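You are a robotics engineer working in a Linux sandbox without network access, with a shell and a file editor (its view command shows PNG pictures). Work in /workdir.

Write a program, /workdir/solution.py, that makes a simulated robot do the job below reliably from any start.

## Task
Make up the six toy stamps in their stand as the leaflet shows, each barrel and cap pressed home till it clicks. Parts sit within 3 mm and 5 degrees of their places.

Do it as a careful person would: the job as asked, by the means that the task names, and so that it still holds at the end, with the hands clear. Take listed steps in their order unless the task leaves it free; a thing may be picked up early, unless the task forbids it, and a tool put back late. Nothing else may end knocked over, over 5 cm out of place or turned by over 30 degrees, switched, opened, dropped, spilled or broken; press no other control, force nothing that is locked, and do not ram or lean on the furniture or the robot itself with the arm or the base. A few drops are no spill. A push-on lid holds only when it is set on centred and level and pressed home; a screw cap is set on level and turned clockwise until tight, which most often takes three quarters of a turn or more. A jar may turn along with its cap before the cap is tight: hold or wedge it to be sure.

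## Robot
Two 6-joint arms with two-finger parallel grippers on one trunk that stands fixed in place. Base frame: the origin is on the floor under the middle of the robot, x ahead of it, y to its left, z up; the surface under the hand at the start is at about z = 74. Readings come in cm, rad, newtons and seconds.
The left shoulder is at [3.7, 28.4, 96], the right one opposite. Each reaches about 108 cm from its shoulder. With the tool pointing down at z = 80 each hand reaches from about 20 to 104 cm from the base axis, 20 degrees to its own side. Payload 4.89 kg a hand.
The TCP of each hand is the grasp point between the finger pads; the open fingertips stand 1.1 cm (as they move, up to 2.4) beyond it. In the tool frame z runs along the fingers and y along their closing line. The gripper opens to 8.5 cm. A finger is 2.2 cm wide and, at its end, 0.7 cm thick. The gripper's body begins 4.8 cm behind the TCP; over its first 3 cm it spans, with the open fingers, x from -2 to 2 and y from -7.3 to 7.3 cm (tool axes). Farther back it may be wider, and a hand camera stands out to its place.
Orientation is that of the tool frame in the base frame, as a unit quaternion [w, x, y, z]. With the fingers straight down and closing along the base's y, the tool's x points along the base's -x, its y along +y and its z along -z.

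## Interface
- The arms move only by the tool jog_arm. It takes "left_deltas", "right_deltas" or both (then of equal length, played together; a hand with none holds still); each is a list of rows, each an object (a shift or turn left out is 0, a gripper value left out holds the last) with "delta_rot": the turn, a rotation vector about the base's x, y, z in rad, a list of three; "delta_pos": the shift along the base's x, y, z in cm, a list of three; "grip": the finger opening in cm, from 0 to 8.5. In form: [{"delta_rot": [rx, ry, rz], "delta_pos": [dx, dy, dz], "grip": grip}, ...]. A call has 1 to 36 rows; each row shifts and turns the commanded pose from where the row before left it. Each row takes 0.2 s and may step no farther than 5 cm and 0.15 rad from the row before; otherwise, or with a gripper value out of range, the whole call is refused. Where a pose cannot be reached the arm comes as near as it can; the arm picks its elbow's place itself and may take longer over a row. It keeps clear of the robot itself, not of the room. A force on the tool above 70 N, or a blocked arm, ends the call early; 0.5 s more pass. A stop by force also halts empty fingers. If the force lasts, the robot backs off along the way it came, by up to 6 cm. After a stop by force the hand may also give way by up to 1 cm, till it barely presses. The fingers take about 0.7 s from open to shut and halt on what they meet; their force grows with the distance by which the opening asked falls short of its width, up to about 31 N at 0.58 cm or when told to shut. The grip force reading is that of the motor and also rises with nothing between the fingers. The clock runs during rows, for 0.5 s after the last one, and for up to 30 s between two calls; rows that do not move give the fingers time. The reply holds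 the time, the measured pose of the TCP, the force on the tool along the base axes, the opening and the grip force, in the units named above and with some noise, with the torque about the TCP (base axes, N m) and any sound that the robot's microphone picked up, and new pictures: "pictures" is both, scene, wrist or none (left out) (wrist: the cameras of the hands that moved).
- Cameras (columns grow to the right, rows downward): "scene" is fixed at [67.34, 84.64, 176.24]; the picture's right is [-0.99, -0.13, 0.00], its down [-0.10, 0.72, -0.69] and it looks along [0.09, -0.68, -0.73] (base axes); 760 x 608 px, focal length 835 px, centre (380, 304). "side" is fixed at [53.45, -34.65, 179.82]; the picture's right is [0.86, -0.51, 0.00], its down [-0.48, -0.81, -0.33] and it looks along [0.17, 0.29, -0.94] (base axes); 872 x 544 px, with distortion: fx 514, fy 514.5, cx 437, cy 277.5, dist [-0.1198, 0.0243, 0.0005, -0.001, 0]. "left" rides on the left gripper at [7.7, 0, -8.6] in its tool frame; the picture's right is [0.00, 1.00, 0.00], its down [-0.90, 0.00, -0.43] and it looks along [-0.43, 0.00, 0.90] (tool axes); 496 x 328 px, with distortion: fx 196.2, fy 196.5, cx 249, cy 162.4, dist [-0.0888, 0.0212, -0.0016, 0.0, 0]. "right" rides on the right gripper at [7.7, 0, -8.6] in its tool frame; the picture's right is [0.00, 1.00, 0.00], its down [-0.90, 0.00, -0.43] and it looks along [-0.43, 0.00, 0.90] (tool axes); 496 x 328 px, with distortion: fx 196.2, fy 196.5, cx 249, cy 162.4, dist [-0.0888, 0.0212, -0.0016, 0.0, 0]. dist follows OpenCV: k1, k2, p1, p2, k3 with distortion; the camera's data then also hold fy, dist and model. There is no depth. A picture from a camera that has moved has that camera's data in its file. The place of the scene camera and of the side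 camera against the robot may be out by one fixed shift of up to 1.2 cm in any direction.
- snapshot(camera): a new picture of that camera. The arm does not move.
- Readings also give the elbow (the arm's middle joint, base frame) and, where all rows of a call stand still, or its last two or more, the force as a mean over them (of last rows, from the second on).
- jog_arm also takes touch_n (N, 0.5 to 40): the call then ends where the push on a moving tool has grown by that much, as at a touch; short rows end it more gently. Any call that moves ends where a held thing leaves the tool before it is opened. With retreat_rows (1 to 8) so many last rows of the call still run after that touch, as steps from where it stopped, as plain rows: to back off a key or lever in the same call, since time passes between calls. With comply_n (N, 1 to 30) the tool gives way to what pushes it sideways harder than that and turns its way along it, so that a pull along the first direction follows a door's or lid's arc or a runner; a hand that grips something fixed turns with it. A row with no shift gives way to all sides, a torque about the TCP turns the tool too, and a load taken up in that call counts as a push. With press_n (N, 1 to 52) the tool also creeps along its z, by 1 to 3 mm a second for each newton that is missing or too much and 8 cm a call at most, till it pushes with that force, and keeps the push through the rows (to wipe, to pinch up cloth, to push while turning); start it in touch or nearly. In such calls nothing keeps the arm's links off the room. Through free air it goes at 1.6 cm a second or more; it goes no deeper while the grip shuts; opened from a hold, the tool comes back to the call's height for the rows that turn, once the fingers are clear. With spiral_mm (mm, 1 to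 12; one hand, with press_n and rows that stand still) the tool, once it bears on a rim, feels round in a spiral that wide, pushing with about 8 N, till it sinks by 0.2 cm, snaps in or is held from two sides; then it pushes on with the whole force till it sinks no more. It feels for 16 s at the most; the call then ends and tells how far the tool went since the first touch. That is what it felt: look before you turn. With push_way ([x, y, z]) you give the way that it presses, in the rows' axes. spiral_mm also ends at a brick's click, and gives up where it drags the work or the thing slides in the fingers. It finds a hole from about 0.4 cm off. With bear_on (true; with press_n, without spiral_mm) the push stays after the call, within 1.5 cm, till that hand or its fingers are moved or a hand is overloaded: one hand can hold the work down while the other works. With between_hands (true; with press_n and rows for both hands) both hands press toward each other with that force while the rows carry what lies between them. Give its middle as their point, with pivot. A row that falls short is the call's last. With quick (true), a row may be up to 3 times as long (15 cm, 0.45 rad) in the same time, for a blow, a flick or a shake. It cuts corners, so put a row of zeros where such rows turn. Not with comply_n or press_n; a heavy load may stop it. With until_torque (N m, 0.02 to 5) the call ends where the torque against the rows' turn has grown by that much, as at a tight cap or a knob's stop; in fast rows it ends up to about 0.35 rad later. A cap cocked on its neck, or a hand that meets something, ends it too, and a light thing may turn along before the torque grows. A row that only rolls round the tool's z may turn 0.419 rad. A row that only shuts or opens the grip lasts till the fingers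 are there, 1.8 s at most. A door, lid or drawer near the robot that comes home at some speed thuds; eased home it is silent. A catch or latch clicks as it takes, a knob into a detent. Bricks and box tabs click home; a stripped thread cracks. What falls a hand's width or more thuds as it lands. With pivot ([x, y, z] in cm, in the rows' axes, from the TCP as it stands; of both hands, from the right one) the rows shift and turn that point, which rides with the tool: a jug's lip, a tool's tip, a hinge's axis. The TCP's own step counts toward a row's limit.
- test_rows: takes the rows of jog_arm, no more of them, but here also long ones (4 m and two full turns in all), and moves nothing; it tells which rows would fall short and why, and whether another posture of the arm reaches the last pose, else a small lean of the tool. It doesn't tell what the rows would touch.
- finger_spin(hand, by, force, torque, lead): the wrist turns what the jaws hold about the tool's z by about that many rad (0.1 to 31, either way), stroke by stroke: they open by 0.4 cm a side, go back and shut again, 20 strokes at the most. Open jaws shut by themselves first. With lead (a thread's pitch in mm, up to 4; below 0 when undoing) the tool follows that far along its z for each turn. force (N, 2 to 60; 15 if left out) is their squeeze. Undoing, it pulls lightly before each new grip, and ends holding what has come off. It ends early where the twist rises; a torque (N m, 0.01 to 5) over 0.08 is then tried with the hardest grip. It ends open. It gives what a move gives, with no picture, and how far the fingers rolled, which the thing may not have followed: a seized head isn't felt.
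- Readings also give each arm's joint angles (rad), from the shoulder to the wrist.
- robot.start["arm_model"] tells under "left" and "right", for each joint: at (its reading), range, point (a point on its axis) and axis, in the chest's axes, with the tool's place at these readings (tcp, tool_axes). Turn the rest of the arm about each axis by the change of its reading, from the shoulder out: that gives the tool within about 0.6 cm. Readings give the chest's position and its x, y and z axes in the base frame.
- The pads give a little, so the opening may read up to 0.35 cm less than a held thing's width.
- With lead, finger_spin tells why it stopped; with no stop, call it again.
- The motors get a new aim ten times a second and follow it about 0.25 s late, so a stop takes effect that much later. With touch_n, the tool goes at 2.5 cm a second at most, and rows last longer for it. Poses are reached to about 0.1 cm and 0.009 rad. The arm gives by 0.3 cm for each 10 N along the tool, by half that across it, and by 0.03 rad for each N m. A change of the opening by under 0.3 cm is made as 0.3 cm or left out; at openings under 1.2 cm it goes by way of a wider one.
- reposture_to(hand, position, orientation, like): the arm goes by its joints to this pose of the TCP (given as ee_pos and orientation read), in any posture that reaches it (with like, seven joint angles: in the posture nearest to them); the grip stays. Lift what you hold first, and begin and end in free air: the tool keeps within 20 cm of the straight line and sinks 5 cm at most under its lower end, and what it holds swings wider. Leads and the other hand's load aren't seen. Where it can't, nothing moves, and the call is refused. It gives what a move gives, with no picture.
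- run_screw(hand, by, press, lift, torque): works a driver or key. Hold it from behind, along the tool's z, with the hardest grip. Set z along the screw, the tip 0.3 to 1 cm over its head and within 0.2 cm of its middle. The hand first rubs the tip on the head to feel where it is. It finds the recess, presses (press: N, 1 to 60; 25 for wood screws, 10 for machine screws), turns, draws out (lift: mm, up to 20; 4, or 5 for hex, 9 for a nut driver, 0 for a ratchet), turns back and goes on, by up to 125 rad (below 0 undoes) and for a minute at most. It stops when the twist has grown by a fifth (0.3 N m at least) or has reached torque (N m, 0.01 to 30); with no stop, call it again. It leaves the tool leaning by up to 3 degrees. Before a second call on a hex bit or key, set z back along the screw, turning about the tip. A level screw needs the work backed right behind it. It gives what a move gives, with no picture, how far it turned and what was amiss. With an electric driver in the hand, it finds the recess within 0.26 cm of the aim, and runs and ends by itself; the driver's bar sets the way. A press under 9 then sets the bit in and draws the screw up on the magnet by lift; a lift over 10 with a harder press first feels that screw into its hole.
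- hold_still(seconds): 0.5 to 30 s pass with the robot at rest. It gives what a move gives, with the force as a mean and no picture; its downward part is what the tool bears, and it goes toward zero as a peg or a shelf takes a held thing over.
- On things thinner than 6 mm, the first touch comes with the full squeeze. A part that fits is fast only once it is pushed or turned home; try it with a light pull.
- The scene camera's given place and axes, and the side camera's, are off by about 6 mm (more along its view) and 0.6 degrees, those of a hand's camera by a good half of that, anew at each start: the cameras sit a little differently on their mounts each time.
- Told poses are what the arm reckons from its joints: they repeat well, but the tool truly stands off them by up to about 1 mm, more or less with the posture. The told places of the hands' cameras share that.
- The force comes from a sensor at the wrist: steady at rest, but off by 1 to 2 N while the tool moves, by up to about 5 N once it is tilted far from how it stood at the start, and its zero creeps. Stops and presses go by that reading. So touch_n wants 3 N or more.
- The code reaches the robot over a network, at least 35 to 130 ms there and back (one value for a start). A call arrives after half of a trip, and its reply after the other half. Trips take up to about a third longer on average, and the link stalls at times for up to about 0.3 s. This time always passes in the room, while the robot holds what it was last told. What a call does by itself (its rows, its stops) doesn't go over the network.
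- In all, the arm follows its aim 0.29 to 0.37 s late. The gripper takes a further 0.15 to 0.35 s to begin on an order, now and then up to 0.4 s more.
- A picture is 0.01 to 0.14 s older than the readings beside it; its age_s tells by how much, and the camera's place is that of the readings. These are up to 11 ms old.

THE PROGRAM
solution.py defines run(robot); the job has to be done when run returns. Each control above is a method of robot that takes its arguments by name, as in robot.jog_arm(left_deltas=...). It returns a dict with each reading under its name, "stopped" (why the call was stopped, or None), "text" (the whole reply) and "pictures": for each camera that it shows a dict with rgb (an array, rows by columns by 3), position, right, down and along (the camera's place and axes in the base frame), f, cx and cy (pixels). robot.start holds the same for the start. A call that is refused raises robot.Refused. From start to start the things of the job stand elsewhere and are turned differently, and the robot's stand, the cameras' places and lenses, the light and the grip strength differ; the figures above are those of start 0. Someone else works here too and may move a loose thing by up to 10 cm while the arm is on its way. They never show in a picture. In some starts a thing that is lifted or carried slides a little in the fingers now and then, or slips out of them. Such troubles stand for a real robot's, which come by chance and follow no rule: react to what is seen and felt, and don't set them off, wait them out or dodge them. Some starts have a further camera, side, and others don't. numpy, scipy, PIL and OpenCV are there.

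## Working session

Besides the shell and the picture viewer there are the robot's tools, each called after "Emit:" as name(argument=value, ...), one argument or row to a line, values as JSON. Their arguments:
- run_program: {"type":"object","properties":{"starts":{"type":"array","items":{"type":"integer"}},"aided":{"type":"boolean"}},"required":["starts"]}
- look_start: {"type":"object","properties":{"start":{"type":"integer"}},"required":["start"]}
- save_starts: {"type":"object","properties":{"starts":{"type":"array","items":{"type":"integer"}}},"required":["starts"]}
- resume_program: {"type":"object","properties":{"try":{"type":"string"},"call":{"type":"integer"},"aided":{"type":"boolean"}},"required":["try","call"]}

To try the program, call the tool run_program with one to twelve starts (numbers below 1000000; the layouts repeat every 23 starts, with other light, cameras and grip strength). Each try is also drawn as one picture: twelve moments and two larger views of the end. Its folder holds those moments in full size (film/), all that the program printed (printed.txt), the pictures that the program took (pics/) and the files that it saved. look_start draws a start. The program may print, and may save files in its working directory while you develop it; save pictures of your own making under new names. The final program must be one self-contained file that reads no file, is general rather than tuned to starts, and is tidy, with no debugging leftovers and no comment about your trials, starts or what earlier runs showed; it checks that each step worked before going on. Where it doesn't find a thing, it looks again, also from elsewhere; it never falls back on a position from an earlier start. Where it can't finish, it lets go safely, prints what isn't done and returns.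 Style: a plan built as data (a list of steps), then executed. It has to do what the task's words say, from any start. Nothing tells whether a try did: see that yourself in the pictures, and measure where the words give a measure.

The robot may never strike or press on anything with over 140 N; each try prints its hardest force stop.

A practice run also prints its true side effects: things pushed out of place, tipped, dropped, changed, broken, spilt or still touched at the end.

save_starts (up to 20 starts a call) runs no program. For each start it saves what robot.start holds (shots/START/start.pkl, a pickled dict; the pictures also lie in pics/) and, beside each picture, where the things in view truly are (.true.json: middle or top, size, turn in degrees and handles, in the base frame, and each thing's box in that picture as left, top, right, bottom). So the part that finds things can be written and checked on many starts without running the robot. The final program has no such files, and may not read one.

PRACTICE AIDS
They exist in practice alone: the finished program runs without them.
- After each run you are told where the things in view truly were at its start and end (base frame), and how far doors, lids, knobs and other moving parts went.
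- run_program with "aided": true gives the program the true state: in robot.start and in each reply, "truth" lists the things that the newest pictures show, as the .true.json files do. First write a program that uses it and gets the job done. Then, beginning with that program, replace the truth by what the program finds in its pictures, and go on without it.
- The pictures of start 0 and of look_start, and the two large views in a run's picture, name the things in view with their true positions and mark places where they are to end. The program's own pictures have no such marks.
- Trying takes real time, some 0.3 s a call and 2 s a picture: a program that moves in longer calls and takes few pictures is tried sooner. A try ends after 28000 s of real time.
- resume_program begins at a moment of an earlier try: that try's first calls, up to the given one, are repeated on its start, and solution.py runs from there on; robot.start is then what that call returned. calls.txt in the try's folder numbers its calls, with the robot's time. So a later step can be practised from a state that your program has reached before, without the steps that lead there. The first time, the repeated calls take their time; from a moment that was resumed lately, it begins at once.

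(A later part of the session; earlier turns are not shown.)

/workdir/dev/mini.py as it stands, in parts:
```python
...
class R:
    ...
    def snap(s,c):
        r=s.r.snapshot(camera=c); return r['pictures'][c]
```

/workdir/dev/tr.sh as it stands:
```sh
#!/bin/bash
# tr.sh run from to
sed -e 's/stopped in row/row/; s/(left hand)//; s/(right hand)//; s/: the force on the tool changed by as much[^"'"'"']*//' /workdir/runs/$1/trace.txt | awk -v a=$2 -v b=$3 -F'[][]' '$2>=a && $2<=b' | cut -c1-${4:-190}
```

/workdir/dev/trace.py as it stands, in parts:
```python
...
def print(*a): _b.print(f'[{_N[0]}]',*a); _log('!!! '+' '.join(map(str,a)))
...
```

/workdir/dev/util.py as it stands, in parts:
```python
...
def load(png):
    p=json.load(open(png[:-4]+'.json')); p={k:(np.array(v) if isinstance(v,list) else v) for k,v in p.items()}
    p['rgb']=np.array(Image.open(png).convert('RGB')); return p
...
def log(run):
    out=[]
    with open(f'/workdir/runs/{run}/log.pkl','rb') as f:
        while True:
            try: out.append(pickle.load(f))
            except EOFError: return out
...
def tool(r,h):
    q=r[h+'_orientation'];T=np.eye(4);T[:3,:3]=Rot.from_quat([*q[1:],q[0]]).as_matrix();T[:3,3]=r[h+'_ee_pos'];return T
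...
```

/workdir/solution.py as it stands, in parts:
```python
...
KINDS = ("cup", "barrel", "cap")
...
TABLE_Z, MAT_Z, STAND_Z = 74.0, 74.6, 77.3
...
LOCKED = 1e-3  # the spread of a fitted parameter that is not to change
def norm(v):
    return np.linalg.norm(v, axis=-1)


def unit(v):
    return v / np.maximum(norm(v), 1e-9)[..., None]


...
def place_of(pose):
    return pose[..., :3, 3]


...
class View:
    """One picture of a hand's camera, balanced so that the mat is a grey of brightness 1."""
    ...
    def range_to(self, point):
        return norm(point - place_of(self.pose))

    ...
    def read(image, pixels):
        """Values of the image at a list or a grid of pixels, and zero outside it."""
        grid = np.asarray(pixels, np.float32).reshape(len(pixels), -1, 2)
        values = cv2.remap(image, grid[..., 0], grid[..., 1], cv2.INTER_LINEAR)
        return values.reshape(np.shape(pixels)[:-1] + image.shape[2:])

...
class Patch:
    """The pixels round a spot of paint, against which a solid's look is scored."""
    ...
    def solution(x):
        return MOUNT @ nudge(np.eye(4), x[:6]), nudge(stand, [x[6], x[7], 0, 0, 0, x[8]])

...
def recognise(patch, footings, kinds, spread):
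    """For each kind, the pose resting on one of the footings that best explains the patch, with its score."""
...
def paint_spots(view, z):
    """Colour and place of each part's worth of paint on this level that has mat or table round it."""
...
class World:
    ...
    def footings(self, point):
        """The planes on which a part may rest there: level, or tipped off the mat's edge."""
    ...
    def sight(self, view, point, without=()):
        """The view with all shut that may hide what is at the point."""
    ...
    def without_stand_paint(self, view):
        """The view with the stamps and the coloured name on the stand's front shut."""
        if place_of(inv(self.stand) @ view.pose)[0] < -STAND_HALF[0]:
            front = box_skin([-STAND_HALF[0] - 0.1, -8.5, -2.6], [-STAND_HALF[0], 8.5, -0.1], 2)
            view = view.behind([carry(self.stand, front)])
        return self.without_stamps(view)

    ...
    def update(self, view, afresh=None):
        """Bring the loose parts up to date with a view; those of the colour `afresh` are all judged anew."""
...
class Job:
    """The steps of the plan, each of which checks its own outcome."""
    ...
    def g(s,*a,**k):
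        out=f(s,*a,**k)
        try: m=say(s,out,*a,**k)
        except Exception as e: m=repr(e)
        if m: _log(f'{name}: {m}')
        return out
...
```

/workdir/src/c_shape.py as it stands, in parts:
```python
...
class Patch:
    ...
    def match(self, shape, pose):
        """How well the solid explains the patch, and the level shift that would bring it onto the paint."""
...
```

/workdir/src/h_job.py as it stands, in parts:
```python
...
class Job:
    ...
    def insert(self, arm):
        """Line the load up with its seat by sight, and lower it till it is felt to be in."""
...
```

```bash
cd /workdir; grep -h HOOK runs/016_*/trace.txt | awk '{printf "%s %s %s%s%s %s | ", $3,$4,$6,$7,$8,$9} NR%3==0{print ""}'; grep "inspect" runs/016_start18/trace.txt | sed 's/tilt.*off/off/' | cut -c1-90; grep -h "slab" runs/016_*/trace.txt | awk '{print $NF}' | sort -n | tr '\n' ' '
```

```text
cap yellow [0.04,-0.01,0.0] -0.13 | barrel purple [-0.03,0.01,0.0] 0.17 | cap purple [0.05,-0.0,0.0] -0.10 | 
cap yellow [0.02,0.01,0.0] 0.09 | barrel purple [0.03,0.01,0.0] 0.38 | cap purple [0.0,-0.01,0.0] -0.37 | 
cap yellow [0.04,0.0,0.0] -0.08 | barrel purple [-0.04,0.04,0.0] 0.34 | cap purple [0.02,0.0,0.0] 0.14 | 
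cap yellow [-0.07,-0.03,0.0] -0.23 | barrel purple [-0.04,0.06,0.0] 0.22 | cap purple [0.04,-0.04,0.0] -0.27 | 
cap yellow [0.02,-0.01,0.0] -0.02 | barrel purple [-0.0,-0.01,0.0] 0.22 | cap purple [0.02,0.03,0.0] -0.17 | 
cap yellow [0.02,-0.05,0.0] -0.04 | barrel purple [0.0,0.06,0.0] -0.23 | cap purple [0.02,-0.03,0.0] 0.32 | 
cap yellow [-0.04,0.02,0.0] 0.02 | barrel purple [0.08,0.03,0.0] 0.10 | cap purple [0.02,0.03,0.0] -0.02 | 
cap yellow [0.02,0.01,0.0] -0.10 | barrel purple [-0.0,0.02,0.0] 0.12 | cap purple [0.02,-0.01,0.0] -0.15 | 
cap yellow [0.01,0.02,0.0] -0.09 | barrel purple [0.01,0.04,0.0] 0.20 | cap purple [0.02,-0.03,0.0] -0.12 | 
[60] inspect: red cup [82.83, 11.35, 77.49] off [0.06, 0.05, -0.01]
[83] inspect: orange cup None built 0
[101] inspect: orange cup [82.81, 5.15, 77.49] off [0.05, -0.02, -0.01]
[120] inspect: yellow cup [82.8, -1.06, 77.5] off [0.04, -0.08, -0.0]
[152] inspect: red barrel [82.9, 11.31, 79.55] off [0.14, -0.0, 0.0]
[172] inspect: orange barrel [82.86, 5.14, 79.55] off [0.1, -0.03, 0.0]
[193] inspect: yellow barrel [82.84, -1.1, 79.55] off [0.08, -0.12, -0.0]
[214] inspect: red cap [82.88, 11.31, 81.69] off [0.11, -0.01, -0.01]
[234] inspect: orange cap [82.85, 5.05, 81.67] off [0.08, -0.12, -0.03]
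[252] inspect: yellow cap [82.88, -0.98, 81.67] off [0.12, 0.0, -0.03]
[276] inspect: green cup [76.63, 11.34, 77.5] off [-0.0, 0.03, -0.0]
[311] inspect: blue cup [76.21, 5.42, 77.5] off [-0.03, 0.03, -0.0]
[327] inspect: purple cup [76.07, -0.82, 77.5] off [-0.08, -0.07, 0.0]
[348] inspect: green barrel [76.33, 11.5, 79.55] off [-0.0, -0.04, -0.0]
[367] inspect: blue barrel [76.34, 5.42, 79.56] off [0.1, 0.02, 0.01]
[387] inspect: purple barrel [76.2, -0.81, 79.56] off [0.06, -0.05, 0.01]
[416] inspect: green cap [76.37, 11.53, 81.68] off [0.06, 0.01, -0.02]
[434] inspect: blue cap [76.23, 5.32, 81.68] off [-0.01, -0.05, -0.02]
[453] inspect: purple cap [76.13, -0.85, 81.69] off [-0.04, -0.07, -0.01]
[463] inspect: red cap [82.57, 11.45, 81.68] off [0.07, -0.02, -0.02]
[465] inspect: orange cap [82.5, 5.33, 81.67] off [0.09, 0.0, -0.03]
[467] inspect: yellow cap [82.43, -0.87, 81.68] off [0.11, -0.04, -0.02]
[469] inspect: green cap [76.36, 11.54, 81.68] off [0.01, -0.02, -0.02]
[471] inspect: blue cap [76.26, 5.43, 81.67] off [0.0, 0.02, -0.03]
[473] inspect: purple cap [76.13, -0.82, 81.68] off [-0.04, -0.09, -0.02]
0.05 0.05 0.05 0.05 0.06 0.06 0.07 0.07 0.08 0.60 0.61 0.63 0.68 0.70 0.72 0.75 0.76 0.81 0.81 0.82 0.82 0.82 0.83 0.83 0.83 0.83 0.84 0.95 0.98 0.99 0.99 0.99 0.99 0.99 0.99 0.99 0.99 0.99 1.00 1.00 1.00 1.00 1.00 1.00 1.00 1.00 1.00 1.00 1.00 1.00 1.00 1.00 1.00 1.00 1.00 1.00 1.00 1.00 1.00 1.00 1.00 1.00 1.00 1.00 1.00 1.00 1.00 1.00 1.00 1.00 1.00 1.00 1.00 1.00 1.00 1.00 1.00 1.00 1.00 1.00 1.00 1.00 1.00 1.00 1.00 1.00 1.00 1.00 1.00 1.00 1.00 1.00 1.00 1.00 1.00 
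```

View /workdir/runs/016_start18/film.png

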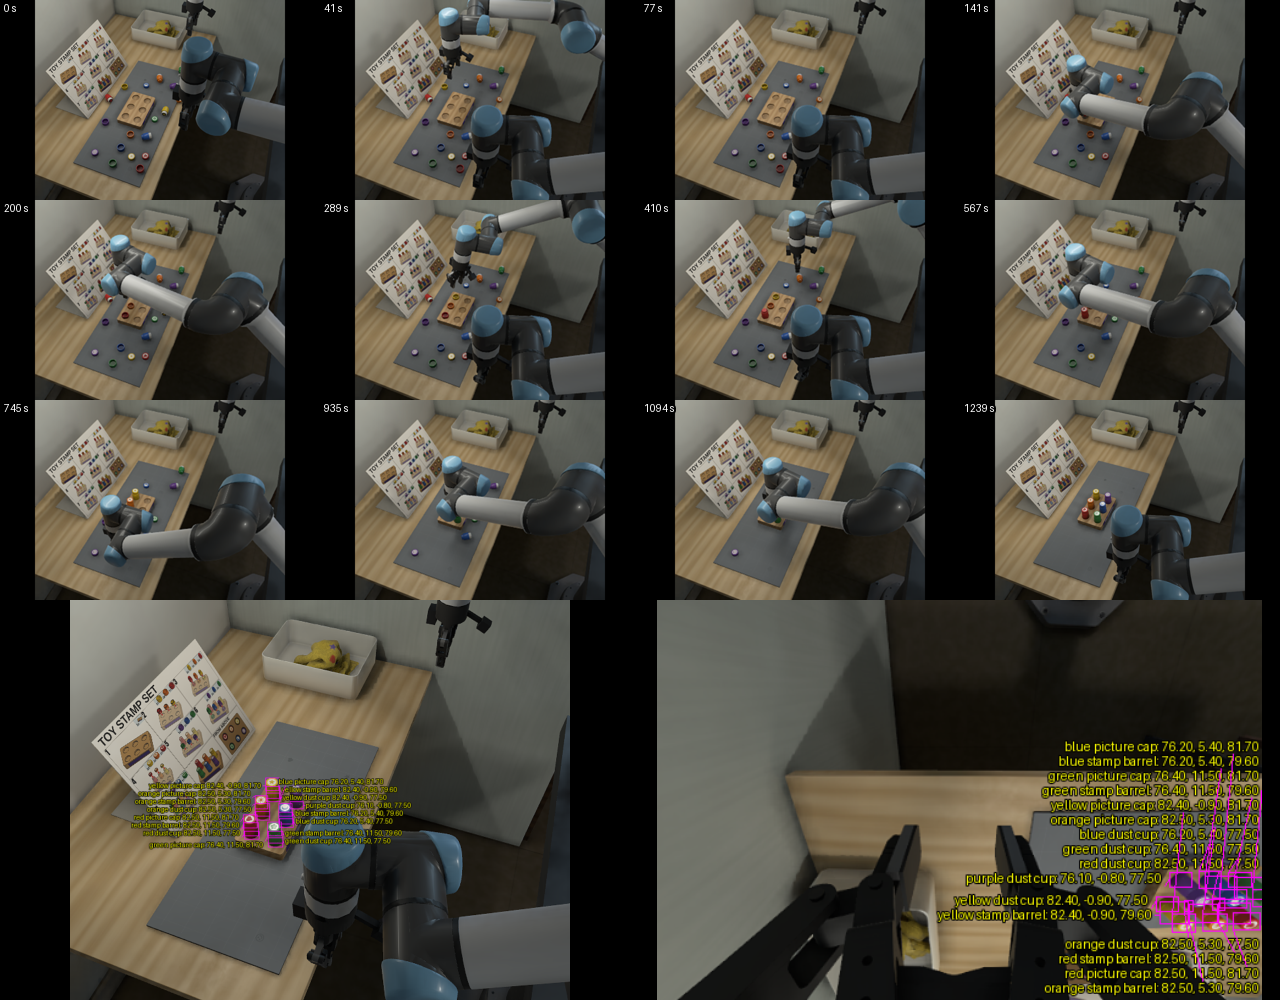

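```bash
cd /workdir; export OMP_NUM_THREADS=1; dev/tr.sh 016_start18 277 311 200; cat > dev/calls.py <<'E'
import sys; sys.path.insert(0,'/workdir/dev')
from util import *
L=log(sys.argv[1]); key=sys.argv[4].split(',') if len(sys.argv)>4 else []
for i in range(int(sys.argv[2]),int(sys.argv[3])+1):
    n,k,r=L[i]; h='left' if 'left_deltas' in k else 'right'
    tr=[(t['name'][:3]+t['name'].split()[-1],t['centre'],t.get('tilt')) for t in r.get('truth') or [] if any(t['name'].startswith(q.split(':')[0]) and t['name'].endswith(q.split(':')[1]) for q in key)] if r.get('pictures') else ''
    print(i,h[0],len(k[h+'_deltas']),r[h+'_ee_pos'],r[h+'_ft_force'],r[h+'_gripper_width'],[l[:60] for l in r['text'].split('\n') if not l.startswith(('left','right','chest','clock','picture'))],tr)
E
python dev/calls.py 016_start18 277 302 blue:cup,green:cup,yellow:cup
```

```text
[278] find: blue cup 0.86 [77.84, 26.87, 75.5] tilt 0.0 ax -84 x 0.0
[278] plan: 0.0 left w3.3/4.3/0 lean 0 tilt 0 roll -1 stop None
[281]    left {'touch_n': 5} z 77.83 F [-0.1, 0.2, 1.0] w 4.35 []
[285] load: blue cup d [0.07, 0.02, -0.05] rot [-0.0, -0.0, 0.0] world [78.12, 2.24, 81.1] tilt 0.3 ax -142 x -12.1
[285] find_seat: [0.02, 0.02, 0.0]
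[288]    left {'touch_n': 4} z 80.24 F [-1.2, -0.1, 0.7] w 3.37 ['row 9 ']
[289]    left {'touch_n': 6} z 80.10 F [-0.4, 0.4, 1.7] w 3.37 ['row 5 ']
[292] load: blue cup d [0.03, -0.01, -0.05] rot [0.0, -0.0, 0.0] world [78.2, 2.26, 81.02] tilt 0.4 ax -168 x -12.1
[292] find_seat: [0.02, -0.0, 0.0]
[295]    left {'touch_n': 4} z 80.11 F [-0.3, 0.4, 1.6] w 3.37 ['row 9 ']
[296]    left {'touch_n': 6} z 80.06 F [-0.9, 0.2, 0.9] w 3.37 ['row 5 ']
[297]    left {'press_n': 8, 'spiral_mm': 3, 'push_way': [0, 0, -1]} z 79.76 F [2.1, -0.7, 9.7] w 3.37 ['the left tool went since the first touch: [-0.5, 0.3, -0.05]']
[309]    slab [79.7, 5.16, 77.3] tilt 0.0 ax 0 x -0.0 -> [79.31, 5.35, 77.3] tilt 0.0 ax 0 x -0.9 share 1.00
[309]    slab [79.5, 5.0, 77.3] tilt 0.0 ax 0 x 0.0 -> [79.31, 5.35, 77.3] tilt 0.0 ax 0 x -0.9 share 1.00
[309] check_stand: stand [79.31, 5.35, 77.3] tilt 0.0 ax 0 x -0.9 things [('green', 'cap', np.float64(0.88)), ('purple', 'cup', np.float64(0.87)), ('orange', 'barrel', np.float64(0.38)), ('blue', 'bar
[311] inspect: blue cup [76.21, 5.42, 77.5] tilt 0.0 ax -12 x -0.9 off [-0.03, 0.03, -0.0]
[311] fit: ===== blue cup done t=827.1,628.0 cpu 55
277 l 17 [76.55, 28.32, 84.67] [-0.5, -0.1, 0.5] 4.35 [] 
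278 l 1 [76.55, 28.31, 84.67] [-0.5, -0.2, 0.5] 4.35 [] [('yelcup', [82.8, -1.0, 77.5], 0), ('grecup', [76.7, 11.3, 77.5], 0), ('blucup', [77.8, 26.9, 75.5], 0)]
279 l 14 [78.06, 26.82, 82.38] [0.0, 0.2, 0.7] 4.35 [] 
280 l 1 [78.06, 26.81, 82.39] [-0.1, 0.3, 0.7] 4.35 [] [('yelcup', [82.8, -1.0, 77.5], 0), ('grecup', [76.7, 11.3, 77.5], 0), ('blucup', [77.8, 26.9, 75.5], 0)]
281 l 14 [78.16, 26.95, 77.83] [-0.1, 0.2, 1.0] 4.35 [] 
282 l 2 [78.16, 26.95, 77.84] [-0.2, 0.0, 1.0] 3.37 [] 
283 l 5 [78.08, 26.93, 82.28] [-0.1, -0.1, 0.4] 3.37 [] 
284 l 14 [78.41, 2.14, 83.39] [0.2, 0.2, 0.9] 3.37 [] 
285 l 1 [78.42, 2.14, 83.4] [0.0, 0.3, 0.9] 3.37 [] [('yelcup', [82.8, -1.0, 77.5], 0), ('grecup', [76.7, 11.3, 77.5], 0), ('blucup', [78.1, 2.2, 81.1], 2)]
286 l 7 [76.94, 5.07, 82.2] [-0.1, 0.2, 0.9] 3.37 [] 
287 l 3 [76.95, 5.06, 80.97] [-0.2, 0.2, 0.9] 3.37 [] 
288 l 19 [76.98, 5.08, 80.24] [-1.2, -0.1, 0.7] 3.37 ['stopped in row 9 (left hand): the force on the tool changed '] 
289 l 13 [76.98, 5.07, 80.1] [-0.4, 0.4, 1.7] 3.37 ['stopped in row 5 (left hand): the force on the tool changed '] 
290 l 3 [76.97, 5.06, 82.14] [0.1, -0.1, 0.2] 3.37 [] 
291 l 7 [78.51, 2.18, 83.26] [0.0, 0.1, 0.7] 3.37 [] 
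292 l 1 [78.52, 2.17, 83.27] [-0.1, 0.0, 0.8] 3.37 [] [('yelcup', [82.8, -1.0, 77.5], 0), ('grecup', [76.7, 11.3, 77.5], 0), ('blucup', [78.2, 2.3, 80.9], 2)]
293 l 7 [76.97, 5.07, 82.17] [-0.2, 0.3, 0.7] 3.37 [] 
294 l 3 [76.98, 5.05, 80.92] [0.0, 0.4, 0.7] 3.37 [] 
295 l 19 [76.97, 5.07, 80.11] [-0.3, 0.4, 1.6] 3.37 ['stopped in row 9 (left hand): the force on the tool changed '] 
296 l 12 [76.96, 5.07, 80.06] [-0.9, 0.2, 0.9] 3.37 ['stopped in row 5 (left hand): the force on the tool changed '] 
297 l 3 [76.47, 5.38, 79.76] [2.1, -0.7, 9.7] 3.37 ['the left tool went since the first touch: [-0.5, 0.3, -0.05]'] 
298 l 2 [76.48, 5.38, 79.79] [0.0, 0.1, 0.9] 4.32 [] 
299 l 5 [76.24, 5.36, 83.68] [-0.2, -0.1, 0.4] 4.32 [] 
300 l 4 [77.82, 4.85, 87.33] [-0.2, 0.3, 0.2] 4.32 [] 
301 l 1 [77.82, 4.86, 87.31] [-0.3, 0.2, 0.3] 4.32 [] [('yelcup', [82.4, -0.9, 77.5], 0), ('grecup', [76.3, 11.6, 77.5], 0), ('blucup', [76.2, 5.4, 77.5], 0)]
302 l 15 [79.38, 6.47, 87.72] [-0.6, -0.4, 0.5] 4.32 [] 
```

```bash
cd /workdir; export OMP_NUM_THREADS=1; grep -c press_n runs/01[456]_*/trace.txt | grep -v ":0"; cat > dev/t_ins.py <<'E'
import sys,re; sys.path.insert(0,'/workdir/dev')
from util import *
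np.set_printoptions(suppress=True,precision=2,linewidth=200)
HOMEZ={'cup':77.5,'barrel':79.55,'cap':81.7}; R={}
for run in sys.argv[1:]:
    L=log(run); cur=None; A=[]
    for line in open(f'/workdir/runs/{run}/trace.txt'):
        m=re.match(r'\[(\d+)\] load: (\w+) (\w+) d .* world (\[.*?\]) tilt',line)
        if m:
            r=L[int(m[1])][2]; h=list(r['pictures'])[0]; cur=dict(run=run,call=m[1],k=m[3],c=m[2],goal=HOMEZ[m[3]]+r[h+'_ee_pos'][2]-eval(m[4])[2],z=[]); A.append(cur); continue
        m=re.match(r"\[(\d+)\]\s+\w+ \{'(touch|press)_n': (\d+).*?\} z (\S+)",line)
        if m and cur: cur['z'].append((m[2][0]+m[3]+('*' if 'snap' in line else ''),round(float(m[4])-cur['goal'],2)))
        if 'inspect' in line or '!!!' in line: cur=None
    for a,b in zip(A,A[1:]+[None]):
        again=b and (a['k'],a['c'])==(b['k'],b['c'])
        z=[v for n,v in a['z'] if n.rstrip('*') in('t4','t6')]
        if again or not z or any('p' in n for n,_ in a['z']): print(run,a['call'],a['c'],a['k'],a['z'],'again' if again else '')
        else: R.setdefault(a['k'],[]).append(z[-1])
for k in R: print(k,len(R[k]),np.percentile(R[k],[0,5,25,50,75,95,100]))
E
python dev/t_ins.py $(cd runs; ls -d 016_*)
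```

```text
runs/014_start1/trace.txt:1
runs/014_start4/trace.txt:1
runs/015_start15/trace.txt:4
runs/015_start8/trace.txt:1
runs/016_start15/trace.txt:1
runs/016_start18/trace.txt:1
runs/016_start2/trace.txt:1
runs/016_start22/trace.txt:1
016_start15 85 yellow cup [('t4', 0.56), ('t6', 0.49)] again
016_start15 206 yellow barrel [('t4', 0.84), ('t6', 0.83)] again
016_start15 213 yellow barrel [('t4', 0.87), ('t6', 0.87), ('p8', -0.13)] 
016_start18 69 orange cup [('t4', 1.28)] again
016_start18 285 blue cup [('t4', 0.44), ('t6', 0.3)] again
016_start18 292 blue cup [('t4', 0.36), ('t6', 0.31), ('p8', 0.01)] 
016_start19 69 red cup [('t4', 0.52), ('t6', 0.34)] again
016_start2 68 orange cup [('t4', 0.54), ('t6', 0.44)] again
016_start2 75 orange cup [('t4', 0.38), ('t6', 0.38), ('p8', 0.08)] 
016_start22 266 green cup [('t4', 0.33), ('t6', 0.33)] again
016_start22 292 blue cup [('t4', 0.61), ('t6', 0.58)] again
016_start22 299 blue cup [('t4', 0.68), ('t6', 0.66), ('p8', 0.08)] 
cup 51 [-0.06 -0.05 -0.01  0.02  0.05  0.27  0.3 ]
barrel 53 [-0.11  0.07  0.09  0.12  0.15  0.21  0.32]
cap 54 [0.01 0.04 0.07 0.09 0.12 0.17 0.18]
```

```bash
cd /workdir; export OMP_NUM_THREADS=1; python dev/pics.py 016_start14:261,263,302,304,306,523 016_start22:$(python - <<'E'
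import sys; sys.path.insert(0,'/workdir/dev')
from util import *
L=log('016_start22'); print(','.join([str(i) for i in range(375,410) if L[i][2].get('pictures')][:3]))
E
) 2>&1 | tail -1; cat dev/pics.py; python - <<'E'
import sys; sys.path.insert(0,'/workdir/dev')
from util import *
for run,a,b in(('016_start14',259,345),('016_start22',365,463)):
    L=log(run); print([(i,[round(x) for x in L[i][2][list(L[i][2]['pictures'])[0]+'_ee_pos']]) for i in range(a,b) if L[i][2].get('pictures')])
E
dev/tr.sh 016_start22 360 410 200
```

```text
IndexError: list index out of range
import sys; sys.path.insert(0,'/workdir/dev')
from util import *
ims=[]
for a in sys.argv[1:]:
    run,calls=a.split(':'); L=log(run)
    for i in calls.split(','):
        r=L[int(i)][2]; ims.append(list(r['pictures'].values())[0]['rgb'])
sheet(ims,3 if len(ims)>4 else 2,'/workdir/v/a.png',1 if len(ims)>4 else 1.4)
[(259, [78, 11, 87]), (261, [81, 22, 85]), (264, [88, -19, 85]), (267, [70, 35, 95]), (269, [70, 16, 95]), (271, [70, -3, 95]), (273, [84, -1, 95]), (275, [87, 16, 95]), (277, [87, 35, 95]), (280, [70, -35, 95]), (282, [70, -16, 95]), (284, [70, 3, 95]), (286, [84, 1, 95]), (288, [87, -16, 95]), (290, [87, -35, 95]), (292, [79, 6, 88]), (294, [78, 5, 88]), (296, [79, 4, 88]), (298, [72, 5, 88]), (300, [78, 5, 87]), (303, [84, 19, 86]), (305, [84, 23, 86]), (308, [88, -19, 85]), (311, [63, 38, 95]), (313, [63, 19, 95]), (315, [63, 0, 95]), (317, [80, 0, 95]), (319, [80, 19, 95]), (321, [80, 38, 95]), (324, [63, -38, 95]), (326, [63, -19, 95]), (328, [63, 0, 95]), (330, [80, 0, 95]), (332, [80, -19, 95]), (334, [80, -38, 95]), (336, [79, 6, 88]), (338, [78, 5, 88]), (340, [79, 4, 88]), (342, [72, 5, 88]), (344, [76, 6, 87])]
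[(366, [71, 18, 82]), (371, [77, -3, 87]), (378, [78, -5, 88]), (383, [71, -6, 85]), (385, [75, 23, 85]), (387, [70, 35, 95]), (389, [70, 16, 95]), (391, [70, -3, 95]), (393, [84, -1, 95]), (395, [87, 16, 95]), (397, [87, 35, 95]), (400, [70, -35, 95]), (402, [70, -16, 95]), (404, [70, 3, 95]), (406, [84, 1, 95]), (408, [87, -16, 95]), (410, [87, -35, 95]), (412, [79, -4, 88]), (414, [78, -5, 88]), (416, [79, -6, 88]), (418, [72, -5, 88]), (420, [78, -11, 88]), (422, [69, -8, 85]), (425, [75, 23, 85]), (427, [63, 38, 95]), (429, [63, 19, 95]), (431, [63, 0, 95]), (433, [80, 0, 95]), (435, [80, 19, 95]), (437, [80, 38, 95]), (440, [63, -38, 95]), (442, [63, -19, 95]), (444, [63, 0, 95]), (446, [80, 0, 95]), (448, [80, -19, 95]), (450, [80, -38, 95]), (452, [79, -4, 88]), (454, [78, -5, 88]), (456, [79, -6, 88]), (458, [72, -5, 88]), (460, [76, -10, 88]), (462, [71, -5, 85])]
[360]    left {'touch_n': 4} z 77.54 F [-0.4, -0.3, 2.5] w 3.2 ['row 16 ']
[364] find: blue barrel 0.91 [69.29, 17.2, 76.18] tilt 93.4 ax 24 x -156.2
[364] plan: 0.7 left w3.25/4.25/0 lean 48 tilt 45 roll -19 stop None
[367]    left {'touch_n': 5} z 77.36 F [2.5, 2.1, -2.9] w 4.28 []
[371] load: blue barrel d [-0.02, 0.04, -0.04] rot [-0.0, -0.0, 0.0] world [78.15, -3.39, 85.6] tilt 0.3 ax 100 x -0.1
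[371] find_seat: [-0.09, 0.12, -0.0]
[374]    left {'touch_n': 4} z 81.11 F [-2.0, -0.8, 3.4] w 3.25 ['row 16 ']
[378] inspect: blue barrel [76.69, -4.84, 79.56] tilt 0.0 ax 78 x -0.1 off [0.03, 0.09, 0.01]
[380]    left {'touch_n': 24} z 84.19 F [-1.3, 0.5, 3.4] w 0.0 ['heard: snap', 'row 24 ']
[381] fit: ===== blue barrel done t=971.9,894.9 cpu 63
[410] !!! fit the purple barrel: the purple barrel was not found
```

```bash
cd /workdir; export OMP_NUM_THREADS=1; dev/tr.sh 016_start15 195 225 170; python dev/calls.py 016_start15 206 219 yellow:barrel,yellow:cup; dev/tr.sh 016_start22 283 310 170; python dev/calls.py 016_start22 292 305 blue:cup,green:cup;  dev/tr.sh 016_start2 62 84 170; python dev/calls.py 016_start2 68 81 orange:cup,red:cup; python dev/pics.py 016_start14:261,264,303,305,523 016_start22:383,385,422,462
```

```text
[196] inspect: yellow barrel None built 1
[199] find: yellow barrel 0.87 [89.73, -34.94, 76.85] tilt 0.0 ax 102 x 0.0
[199] plan: 0.0 right w3.25/4.25/0 lean 42 tilt 42 roll -4 stop None
[202]    right {'touch_n': 5} z 78.43 F [0.7, 0.0, 0.6] w 4.32 []
[206] load: yellow barrel d [-0.16, -0.03, 0.53] rot [-0.0, 0.0, 0.0] world [91.25, -9.33, 85.3] tilt 0.2 ax 36 x 12.1
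[206] find_seat: [0.04, -0.02, -0.0]
[209]    right {'touch_n': 4} z 82.23 F [0.7, -0.3, 1.9] w 3.2 ['row 11 ']
[210]    right {'touch_n': 6} z 82.22 F [0.5, 0.2, 1.2] w 3.2 ['row 6 ']
[213] load: yellow barrel d [-0.0, -0.02, -0.0] rot [0.0, 0.0, -0.0] world [90.77, -9.48, 85.51] tilt 0.3 ax -177 x 11.6
[213] find_seat: [-0.04, -0.05, -0.0]
[216]    right {'touch_n': 4} z 82.24 F [0.5, -0.3, 1.4] w 3.2 ['row 11 ']
[217]    right {'touch_n': 6} z 82.24 F [0.5, -0.7, 1.4] w 3.2 ['row 6 ']
[218]    right {'press_n': 8, 'spiral_mm': 3, 'push_way': [0, 0, -1]} z 81.24 F [0.9, 0.1, 1.9] w 3.2 ['the right tool went since the first touch: [0.27, 0.23, -0.93]', '
[222] inspect: yellow barrel [87.75, -11.0, 79.54] tilt 0.0 ax -23 x -0.0 off [-0.01, -0.05, -0.01]
[224]    right {'touch_n': 24} z 84.13 F [0.9, -0.2, 4.5] w 0.0 ['heard: snap', 'row 24 ']
[225] fit: ===== yellow barrel done t=442.3,578.5 cpu 48
206 r 1 [89.64, -9.64, 87.14] [-0.4, -0.6, -0.7] 3.2 [] [('yelcup', [87.8, -11.0, 77.5], 0), ('yelbarrel', [90.8, -9.4, 85.5], 0)]
207 r 4 [86.17, -11.31, 84.19] [0.8, 0.1, -0.3] 3.2 [] 
208 r 3 [86.19, -11.31, 82.96] [0.1, -0.1, -0.4] 3.2 [] 
209 r 22 [86.18, -11.26, 82.23] [0.7, -0.3, 1.9] 3.2 ['stopped in row 11 (right hand): the force on the tool change'] 
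210 r 16 [86.14, -11.26, 82.22] [0.5, 0.2, 1.2] 3.2 ['stopped in row 6 (right hand): the force on the tool changed'] 
211 r 3 [86.19, -11.24, 84.2] [0.8, 0.1, -1.1] 3.2 [] 
212 r 4 [89.14, -9.74, 87.31] [0.1, -0.2, -0.3] 3.2 [] 
213 r 1 [89.14, -9.76, 87.33] [0.2, 0.4, -0.4] 3.2 [] [('yelcup', [87.8, -11.0, 77.5], 0), ('yelbarrel', [90.3, -9.5, 85.8], 0)]
214 r 4 [86.17, -11.35, 84.23] [0.0, -0.3, -0.9] 3.2 [] 
215 r 3 [86.08, -11.14, 82.98] [0.8, -0.6, -0.5] 3.2 [] 
216 r 22 [86.07, -11.36, 82.24] [0.5, -0.3, 1.4] 3.2 ['stopped in row 11 (right hand): the force on the tool change'] 
217 r 16 [86.05, -11.36, 82.24] [0.5, -0.7, 1.4] 3.2 ['stopped in row 6 (right hand): the force on the tool changed'] 
218 r 3 [86.32, -11.15, 81.24] [0.9, 0.1, 1.9] 3.2 ['the right tool went since the first touch: [0.27, 0.23, -0.9', 'stopped in row 3 (right hand): it sank and bears again, or i'] 
219 r 2 [86.3, -11.14, 81.17] [0.7, 0.2, -0.9] 4.28 [] 
[285] find: blue cup 0.85 [64.41, 25.68, 75.5] tilt 2.1 ax -87 x 0.0
[285] plan: 0.3 left w3.3/4.3/0 lean 0 tilt 2 roll 8 stop None
[288]    left {'touch_n': 5} z 77.86 F [-0.5, 0.0, 0.3] w 4.35 []
[292] load: blue cup d [0.05, 0.01, -0.02] rot [-0.0, -0.0, -0.0] world [76.61, -7.95, 81.04] tilt 0.2 ax -83 x -24.2
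[292] find_seat: [0.01, 0.11, 0.0]
[295]    left {'touch_n': 4} z 80.43 F [-0.8, -0.2, 1.0] w 3.35 ['row 9 ']
[296]    left {'touch_n': 6} z 80.40 F [-0.6, -0.2, 0.7] w 3.35 ['row 5 ']
[299] load: blue cup d [0.02, 0.0, -0.03] rot [-0.0, -0.0, -0.0] world [76.64, -7.81, 80.98] tilt 0.1 ax -68 x -24.3
[299] find_seat: [-0.0, 0.08, 0.0]
[302]    left {'touch_n': 4} z 80.47 F [-0.7, 0.0, 0.5] w 3.35 ['row 7 ']
[303]    left {'touch_n': 6} z 80.45 F [-0.6, 0.5, 0.8] w 3.35 ['row 5 ']
[304]    left {'press_n': 8, 'spiral_mm': 3, 'push_way': [0, 0, -1]} z 79.87 F [-0.1, -0.3, 1.3] w 3.35 ['the left tool went since the first touch: [-0.22, 0.02, -0.52]',
[308] inspect: blue cup [76.54, -4.83, 77.5] tilt 0.0 ax 152 x -0.1 off [-0.12, 0.09, -0.0]
[308] fit: ===== blue cup done t=772.6,662.4 cpu 55
[310] find: purple cup 0.93 [65.64, 3.88, 75.5] tilt 0.7 ax 152 x -0.0
[310] plan: 0.2 right w3.3/4.3/0 lean 0 tilt 1 roll 4 stop None
292 l 1 [76.85, -8.14, 83.36] [-0.4, 0.1, 0.3] 3.35 [] [('grecup', [76.7, 1.3, 77.5], 0), ('blucup', [76.6, -8.0, 81.0], 2)]
293 l 4 [76.86, -4.95, 82.27] [-0.5, -0.3, 0.2] 3.35 [] 
294 l 3 [76.95, -5.0, 81.0] [-0.4, 0.0, 0.3] 3.35 [] 
295 l 19 [76.92, -5.01, 80.43] [-0.8, -0.2, 1.0] 3.35 ['stopped in row 9 (left hand): the force on the tool changed '] 
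296 l 14 [76.91, -5.01, 80.4] [-0.6, -0.2, 0.7] 3.35 ['stopped in row 5 (left hand): the force on the tool changed '] 
297 l 3 [76.89, -5.03, 82.42] [-0.5, 0.2, 0.2] 3.35 [] 
298 l 4 [76.89, -8.02, 83.26] [0.1, 0.3, -0.1] 3.35 [] 
299 l 1 [76.9, -8.01, 83.27] [-0.3, 0.4, 0.0] 3.35 [] [('grecup', [76.7, 1.3, 77.5], 0), ('blucup', [76.7, -7.9, 80.9], 2)]
300 l 4 [76.94, -5.07, 82.2] [-0.6, -0.5, -0.1] 3.35 [] 
301 l 3 [76.85, -4.97, 81.02] [-0.1, 0.3, 0.3] 3.35 [] 
302 l 19 [76.95, -5.05, 80.47] [-0.7, 0.0, 0.5] 3.35 ['stopped in row 7 (left hand): the force on the tool changed '] 
303 l 15 [76.93, -5.04, 80.45] [-0.6, 0.5, 0.8] 3.35 ['stopped in row 5 (left hand): the force on the tool changed '] 
304 l 3 [76.72, -5.03, 79.87] [-0.1, -0.3, 1.3] 3.35 ['the left tool went since the first touch: [-0.22, 0.02, -0.5', 'stopped in row 3 (left hand): it sank and bears again, or is'] 
305 l 2 [76.76, -5.0, 79.87] [-0.2, 0.3, 0.0] 4.33 [] 
[64]    left {'touch_n': 5} z 77.97 F [0.0, -0.4, 0.1] w 4.27 []
[68] load: orange cup d [0.1, 0.0, -0.0] rot [-0.0, -0.0, 0.0] world [84.21, -0.39, 80.97] tilt 0.2 ax -166 x -12.2
[68] find_seat: [0.01, -0.03, 0.0]
[71]    left {'touch_n': 4} z 80.48 F [-0.3, 0.3, 0.4] w 3.29 ['row 9 ']
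[72]    left {'touch_n': 6} z 80.38 F [-0.3, -0.1, 0.1] w 3.29 ['row 5 ']
[75] load: orange cup d [0.0, -0.0, -0.03] rot [-0.0, -0.0, 0.0] world [84.29, -0.38, 81.09] tilt 0.4 ax 97 x -12.2
[75] find_seat: [0.03, -0.01, 0.0]
[78]    left {'touch_n': 4} z 80.29 F [-0.4, 0.0, 0.4] w 3.29 ['row 10 ']
[79]    left {'touch_n': 6} z 80.29 F [0.1, -0.2, -0.2] w 3.29 ['row 5 ']
[80]    left {'press_n': 8, 'spiral_mm': 3, 'push_way': [0, 0, -1]} z 79.99 F [0.3, -0.9, 0.8] w 3.29 ['the left tool went since the first touch: [-0.07, 0.0, 0.01]', 'ro
[84] inspect: orange cup [82.8, -4.93, 77.49] tilt 0.0 ax -96 x -0.3 off [0.0, -0.07, -0.01]
[84] fit: ===== orange cup done t=200.7,73.1 cpu 27
68 l 1 [84.56, -0.56, 83.41] [-0.1, 0.0, -0.7] 3.29 [] [('redcup', [82.8, 1.4, 77.5], 0), ('oracup', [84.2, -0.3, 80.9], 0)]
69 l 4 [83.18, -5.0, 82.34] [0.5, -0.6, -0.2] 3.29 [] 
70 l 3 [83.15, -5.08, 81.17] [-0.5, -0.1, -0.2] 3.29 [] 
71 l 19 [83.23, -5.11, 80.48] [-0.3, 0.3, 0.4] 3.29 ['stopped in row 9 (left hand): the force on the tool changed '] 
72 l 14 [83.18, -5.1, 80.38] [-0.3, -0.1, 0.1] 3.29 ['stopped in row 5 (left hand): the force on the tool changed '] 
73 l 3 [83.22, -5.11, 82.42] [0.1, 0.3, -0.3] 3.29 [] 
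74 l 4 [84.66, -0.53, 83.49] [-0.3, -0.3, -0.5] 3.29 [] 
75 l 1 [84.66, -0.53, 83.5] [0.3, -0.5, -0.7] 3.29 [] [('redcup', [82.8, 1.4, 77.5], 0), ('oracup', [84.3, -0.3, 81.0], 1)]
76 l 4 [83.22, -5.07, 82.26] [0.2, 0.0, 0.4] 3.29 [] 
77 l 3 [83.19, -5.06, 81.1] [0.1, -0.7, -0.1] 3.29 [] 
78 l 19 [83.19, -5.07, 80.29] [-0.4, 0.0, 0.4] 3.29 ['stopped in row 10 (left hand): the force on the tool changed'] 
79 l 12 [83.2, -5.08, 80.29] [0.1, -0.2, -0.2] 3.29 ['stopped in row 5 (left hand): the force on the tool changed '] 
80 l 3 [83.12, -5.05, 79.99] [0.3, -0.9, 0.8] 3.29 ['the left tool went since the first touch: [-0.07, 0.0, 0.01]', 'stopped in row 3 (left hand): it sank and bears again, or is'] 
81 l 2 [83.12, -5.05, 79.99] [0.8, -0.1, 0.1] 4.38 [] 
```

View /workdir/v/a.png

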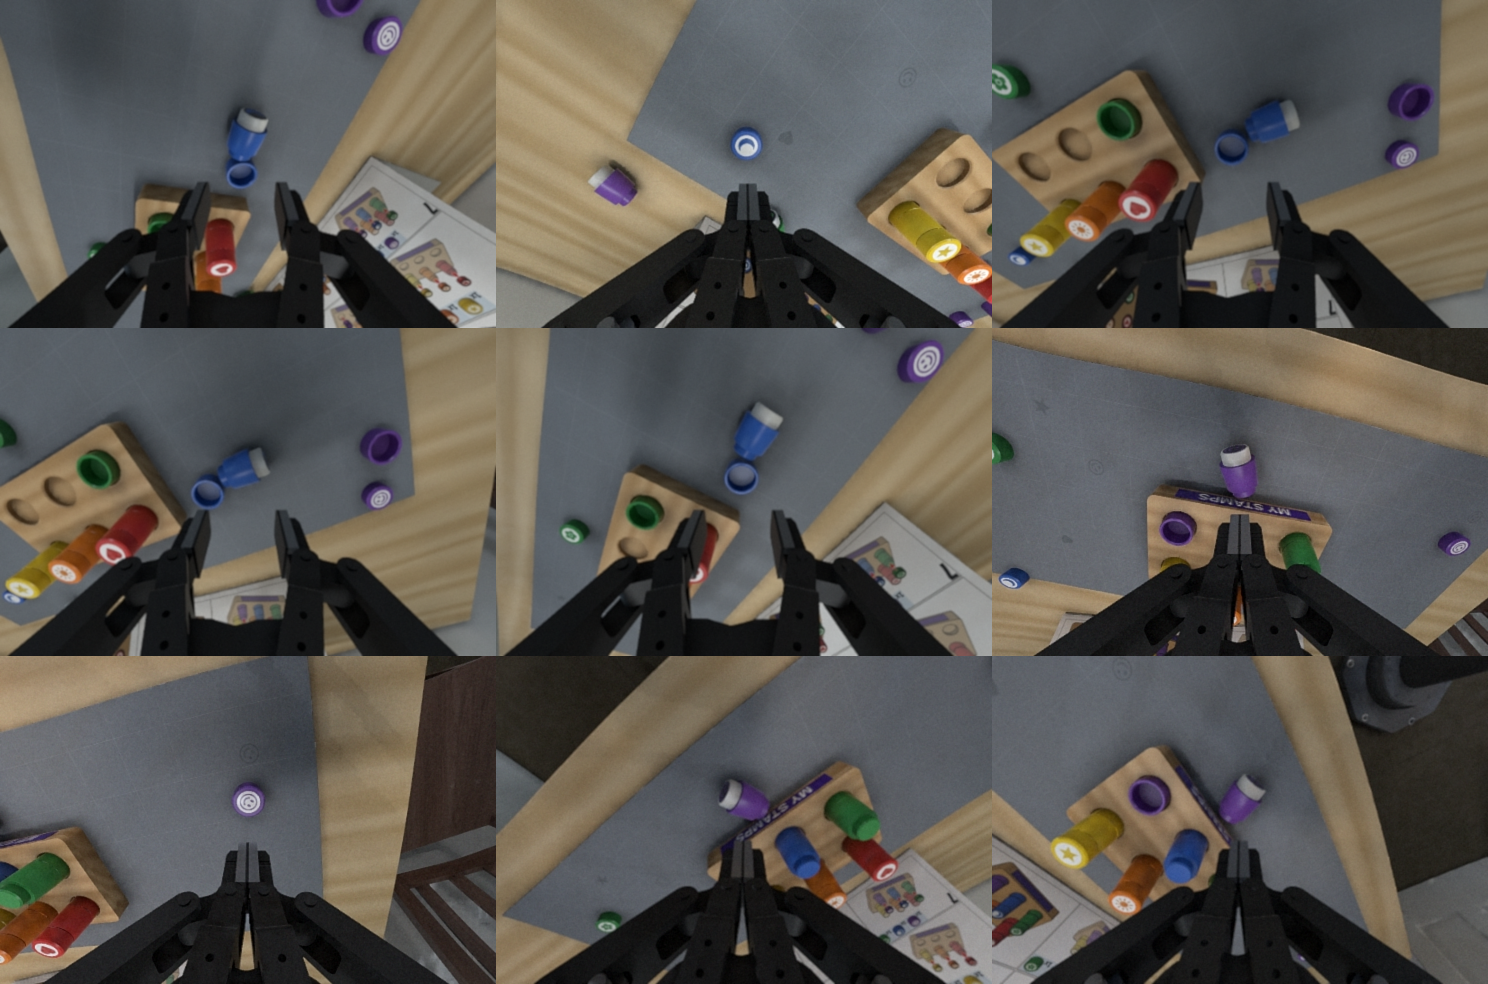

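```bash
cd /workdir; export OMP_NUM_THREADS=1; cat > dev/snap.py <<'E'
# snap.py run call...: replay the run's own program and save the world as it was just before each call
import sys,os; sys.path.insert(0,'/workdir/dev')
from util import *
import util
RUN=sys.argv[1]; CALLS=sorted(map(int,sys.argv[2:])); L=log(RUN)
os.makedirs(f'/tmp/snap_{RUN}',exist_ok=True); os.chdir(f'/tmp/snap_{RUN}')
src=open(f'/workdir/runs/{RUN}/solution.py').read().split('# ---- development recorder')[0]
exec(compile(src,'sol','exec'))
class R:
    class Refused(Exception): pass
    n=0; start=L[0][2]
    def jog_arm(s,**k):
        s.n+=1
        if s.n in CALLS:
            pickle.dump((JOB[0].world,{a.name:(a.mount,a.grey) for a in JOB[0].arms}),open(f'/workdir/runs/{RUN}/snap{s.n}.pkl','wb'))
            if s.n==CALLS[-1]: sys.exit()
        if set(k)!=set(L[s.n][1]): print('diverged',s.n); sys.exit()
        return L[s.n][2]
JOB=[]; _i=Job.__init__
def init(s,r): _i(s,r); JOB.append(s)
Job.__init__=init
run(R())
E
python dev/snap.py 016_start14 261 303 305 & python dev/snap.py 016_start22 383 422; wait
cat > dev/t_find.py <<'E'
exec(open('/workdir/dev/load.py').read())
np.set_printoptions(suppress=True,precision=2,linewidth=170)
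def show(W,c): print('   ',[(t.kind,round(float(t.score),2),place_of(t.pose)[:2].round(1).tolist(),round(float(t.clarity),4),t.view is V) for t in W.things if t.colour==c])
for a in sys.argv[1:]:
    run,call,c=a.split(':'); W,M=pickle.load(open(f'/workdir/runs/{run}/snap{call}.pkl','rb')); r=log(run)[int(call)][2]; h=list(r['pictures'])[0]
    V=View(r['pictures'][h],tool(r,h),r[h+'_gripper_width'],M[h][0],W.mat,M[h][1]); print(a); show(W,c)
    ov=W.without_stand_paint(V)
    for col,p in paint_spots(ov,MAT_Z+1.2):
        if col==c:
            known=[t for t in W.things if t.colour==c and norm(np.cross(place_of(t.pose)-p,unit(p-place_of(V.pose))))<1.8]
            P=Patch(W.sight(ov,p,known),c,p); g=recognise(P,W.footings(p),KINDS[W.built[c]:],[0.5, 0.5, LOCKED, LOCKED, LOCKED, 15])
            print('  spot',p,'whole',round(P.whole,2),'clarity',round(P.whole**6/V.range_to(p),4),'known',len(known),{k:(round(float(s),2),place_of(q)[:2].round(1).tolist()) for k,(s,q) in g.items()})
    W.update(V,c); show(W,c)
E
python dev/t_find.py 016_start14:{261,303,305}:blue 016_start22:{383,422}:purple
```

```text
[290] fit the blue cup: the blue cup was not found
[80] fit the yellow cup: the yellow cup, or something beside it, has moved
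[410] fit the purple barrel: the purple barrel was not found
016_start14:261:blue
    [('cap', 0.87, [87.0, -19.6], 0.0383, False), ('barrel', 0.48, [82.6, 22.8], 0.0712, False), ('barrel', 0.36, [82.7, 19.8], 0.0363, False)]
  spot [83.  22.5 75.8] whole 1.0 clarity 0.0516 known 1 {'cup': (0.42, [83.1, 21.7]), 'barrel': (0.46, [82.8, 21.2]), 'cap': (0.27, [83.1, 21.2])}
    [('cap', 0.87, [87.0, -19.6], 0.0383, False), ('barrel', 0.46, [82.8, 21.2], 0.0516, True)]
016_start14:303:blue
    [('barrel', 0.94, [82.5, 23.4], 0.0295, False), ('barrel', 0.37, [82.8, 19.7], 0.0354, False), ('cap', 0.92, [87.0, -19.6], 0.0282, False)]
  spot [82.5 22.5 75.8] whole 0.7 clarity 0.006 known 1 {'cup': (0.66, [82.5, 23.0]), 'barrel': (0.9, [82.5, 23.2]), 'cap': (0.5, [82.8, 23.1])}
  spot [ 87.  -19.5  75.8] whole 0.34 clarity 0.0 known 1 {'cup': (0.44, [87.3, -18.7]), 'barrel': (0.39, [87.4, -18.9]), 'cap': (0.85, [87.3, -19.7])}
    [('barrel', 0.94, [82.5, 23.4], 0.0295, False), ('barrel', 0.37, [82.8, 19.7], 0.0354, False), ('cap', 0.92, [87.0, -19.6], 0.0282, False)]
016_start14:305:blue
    [('barrel', 0.94, [82.5, 23.4], 0.0295, False), ('barrel', 0.37, [82.8, 19.7], 0.0354, False), ('cap', 0.92, [87.0, -19.6], 0.0282, False)]
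  spot [83.  22.  75.8] whole 0.58 clarity 0.0019 known 1 {'cup': (0.59, [82.9, 22.4]), 'barrel': (0.64, [82.6, 21.9]), 'cap': (0.49, [82.8, 22.6])}
    [('barrel', 0.94, [82.5, 23.4], 0.0295, False), ('barrel', 0.37, [82.8, 19.7], 0.0354, False), ('cap', 0.92, [87.0, -19.6], 0.0282, False)]
016_start22:383:purple
    [('cap', 0.95, [74.1, 23.4], 0.0483, False), ('barrel', 0.89, [69.9, -6.2], 0.0329, False)]
  spot [71.  -6.  75.8] whole 0.82 clarity 0.0154 known 1 {'barrel': (0.94, [70.0, -6.2]), 'cap': (0.52, [71.2, -5.6])}
  spot [74.  22.5 75.8] whole 1.0 clarity 0.0277 known 1 {'barrel': (0.34, [73.8, 21.9]), 'cap': (0.91, [74.1, 23.4])}
    [('cap', 0.95, [74.1, 23.4], 0.0483, False), ('barrel', 0.89, [69.9, -6.2], 0.0329, False)]
016_start22:422:purple
    [('cap', 0.79, [74.2, 23.3], 0.0251, False), ('barrel', 0.91, [70.0, -6.3], 0.0457, False)]
  spot [70.5 -6.  75.8] whole 0.85 clarity 0.0195 known 1 {'barrel': (0.92, [70.0, -6.3]), 'cap': (0.53, [70.5, -6.1])}
  spot [121.5   6.5  75.8] whole 0.67 clarity 0.0015 known 0 {'barrel': (0.21, [122.5, 6.2]), 'cap': (0.26, [126.4, 7.1])}
    [('cap', 0.79, [74.2, 23.3], 0.0251, False), ('barrel', 0.91, [70.0, -6.3], 0.0457, False)]
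```

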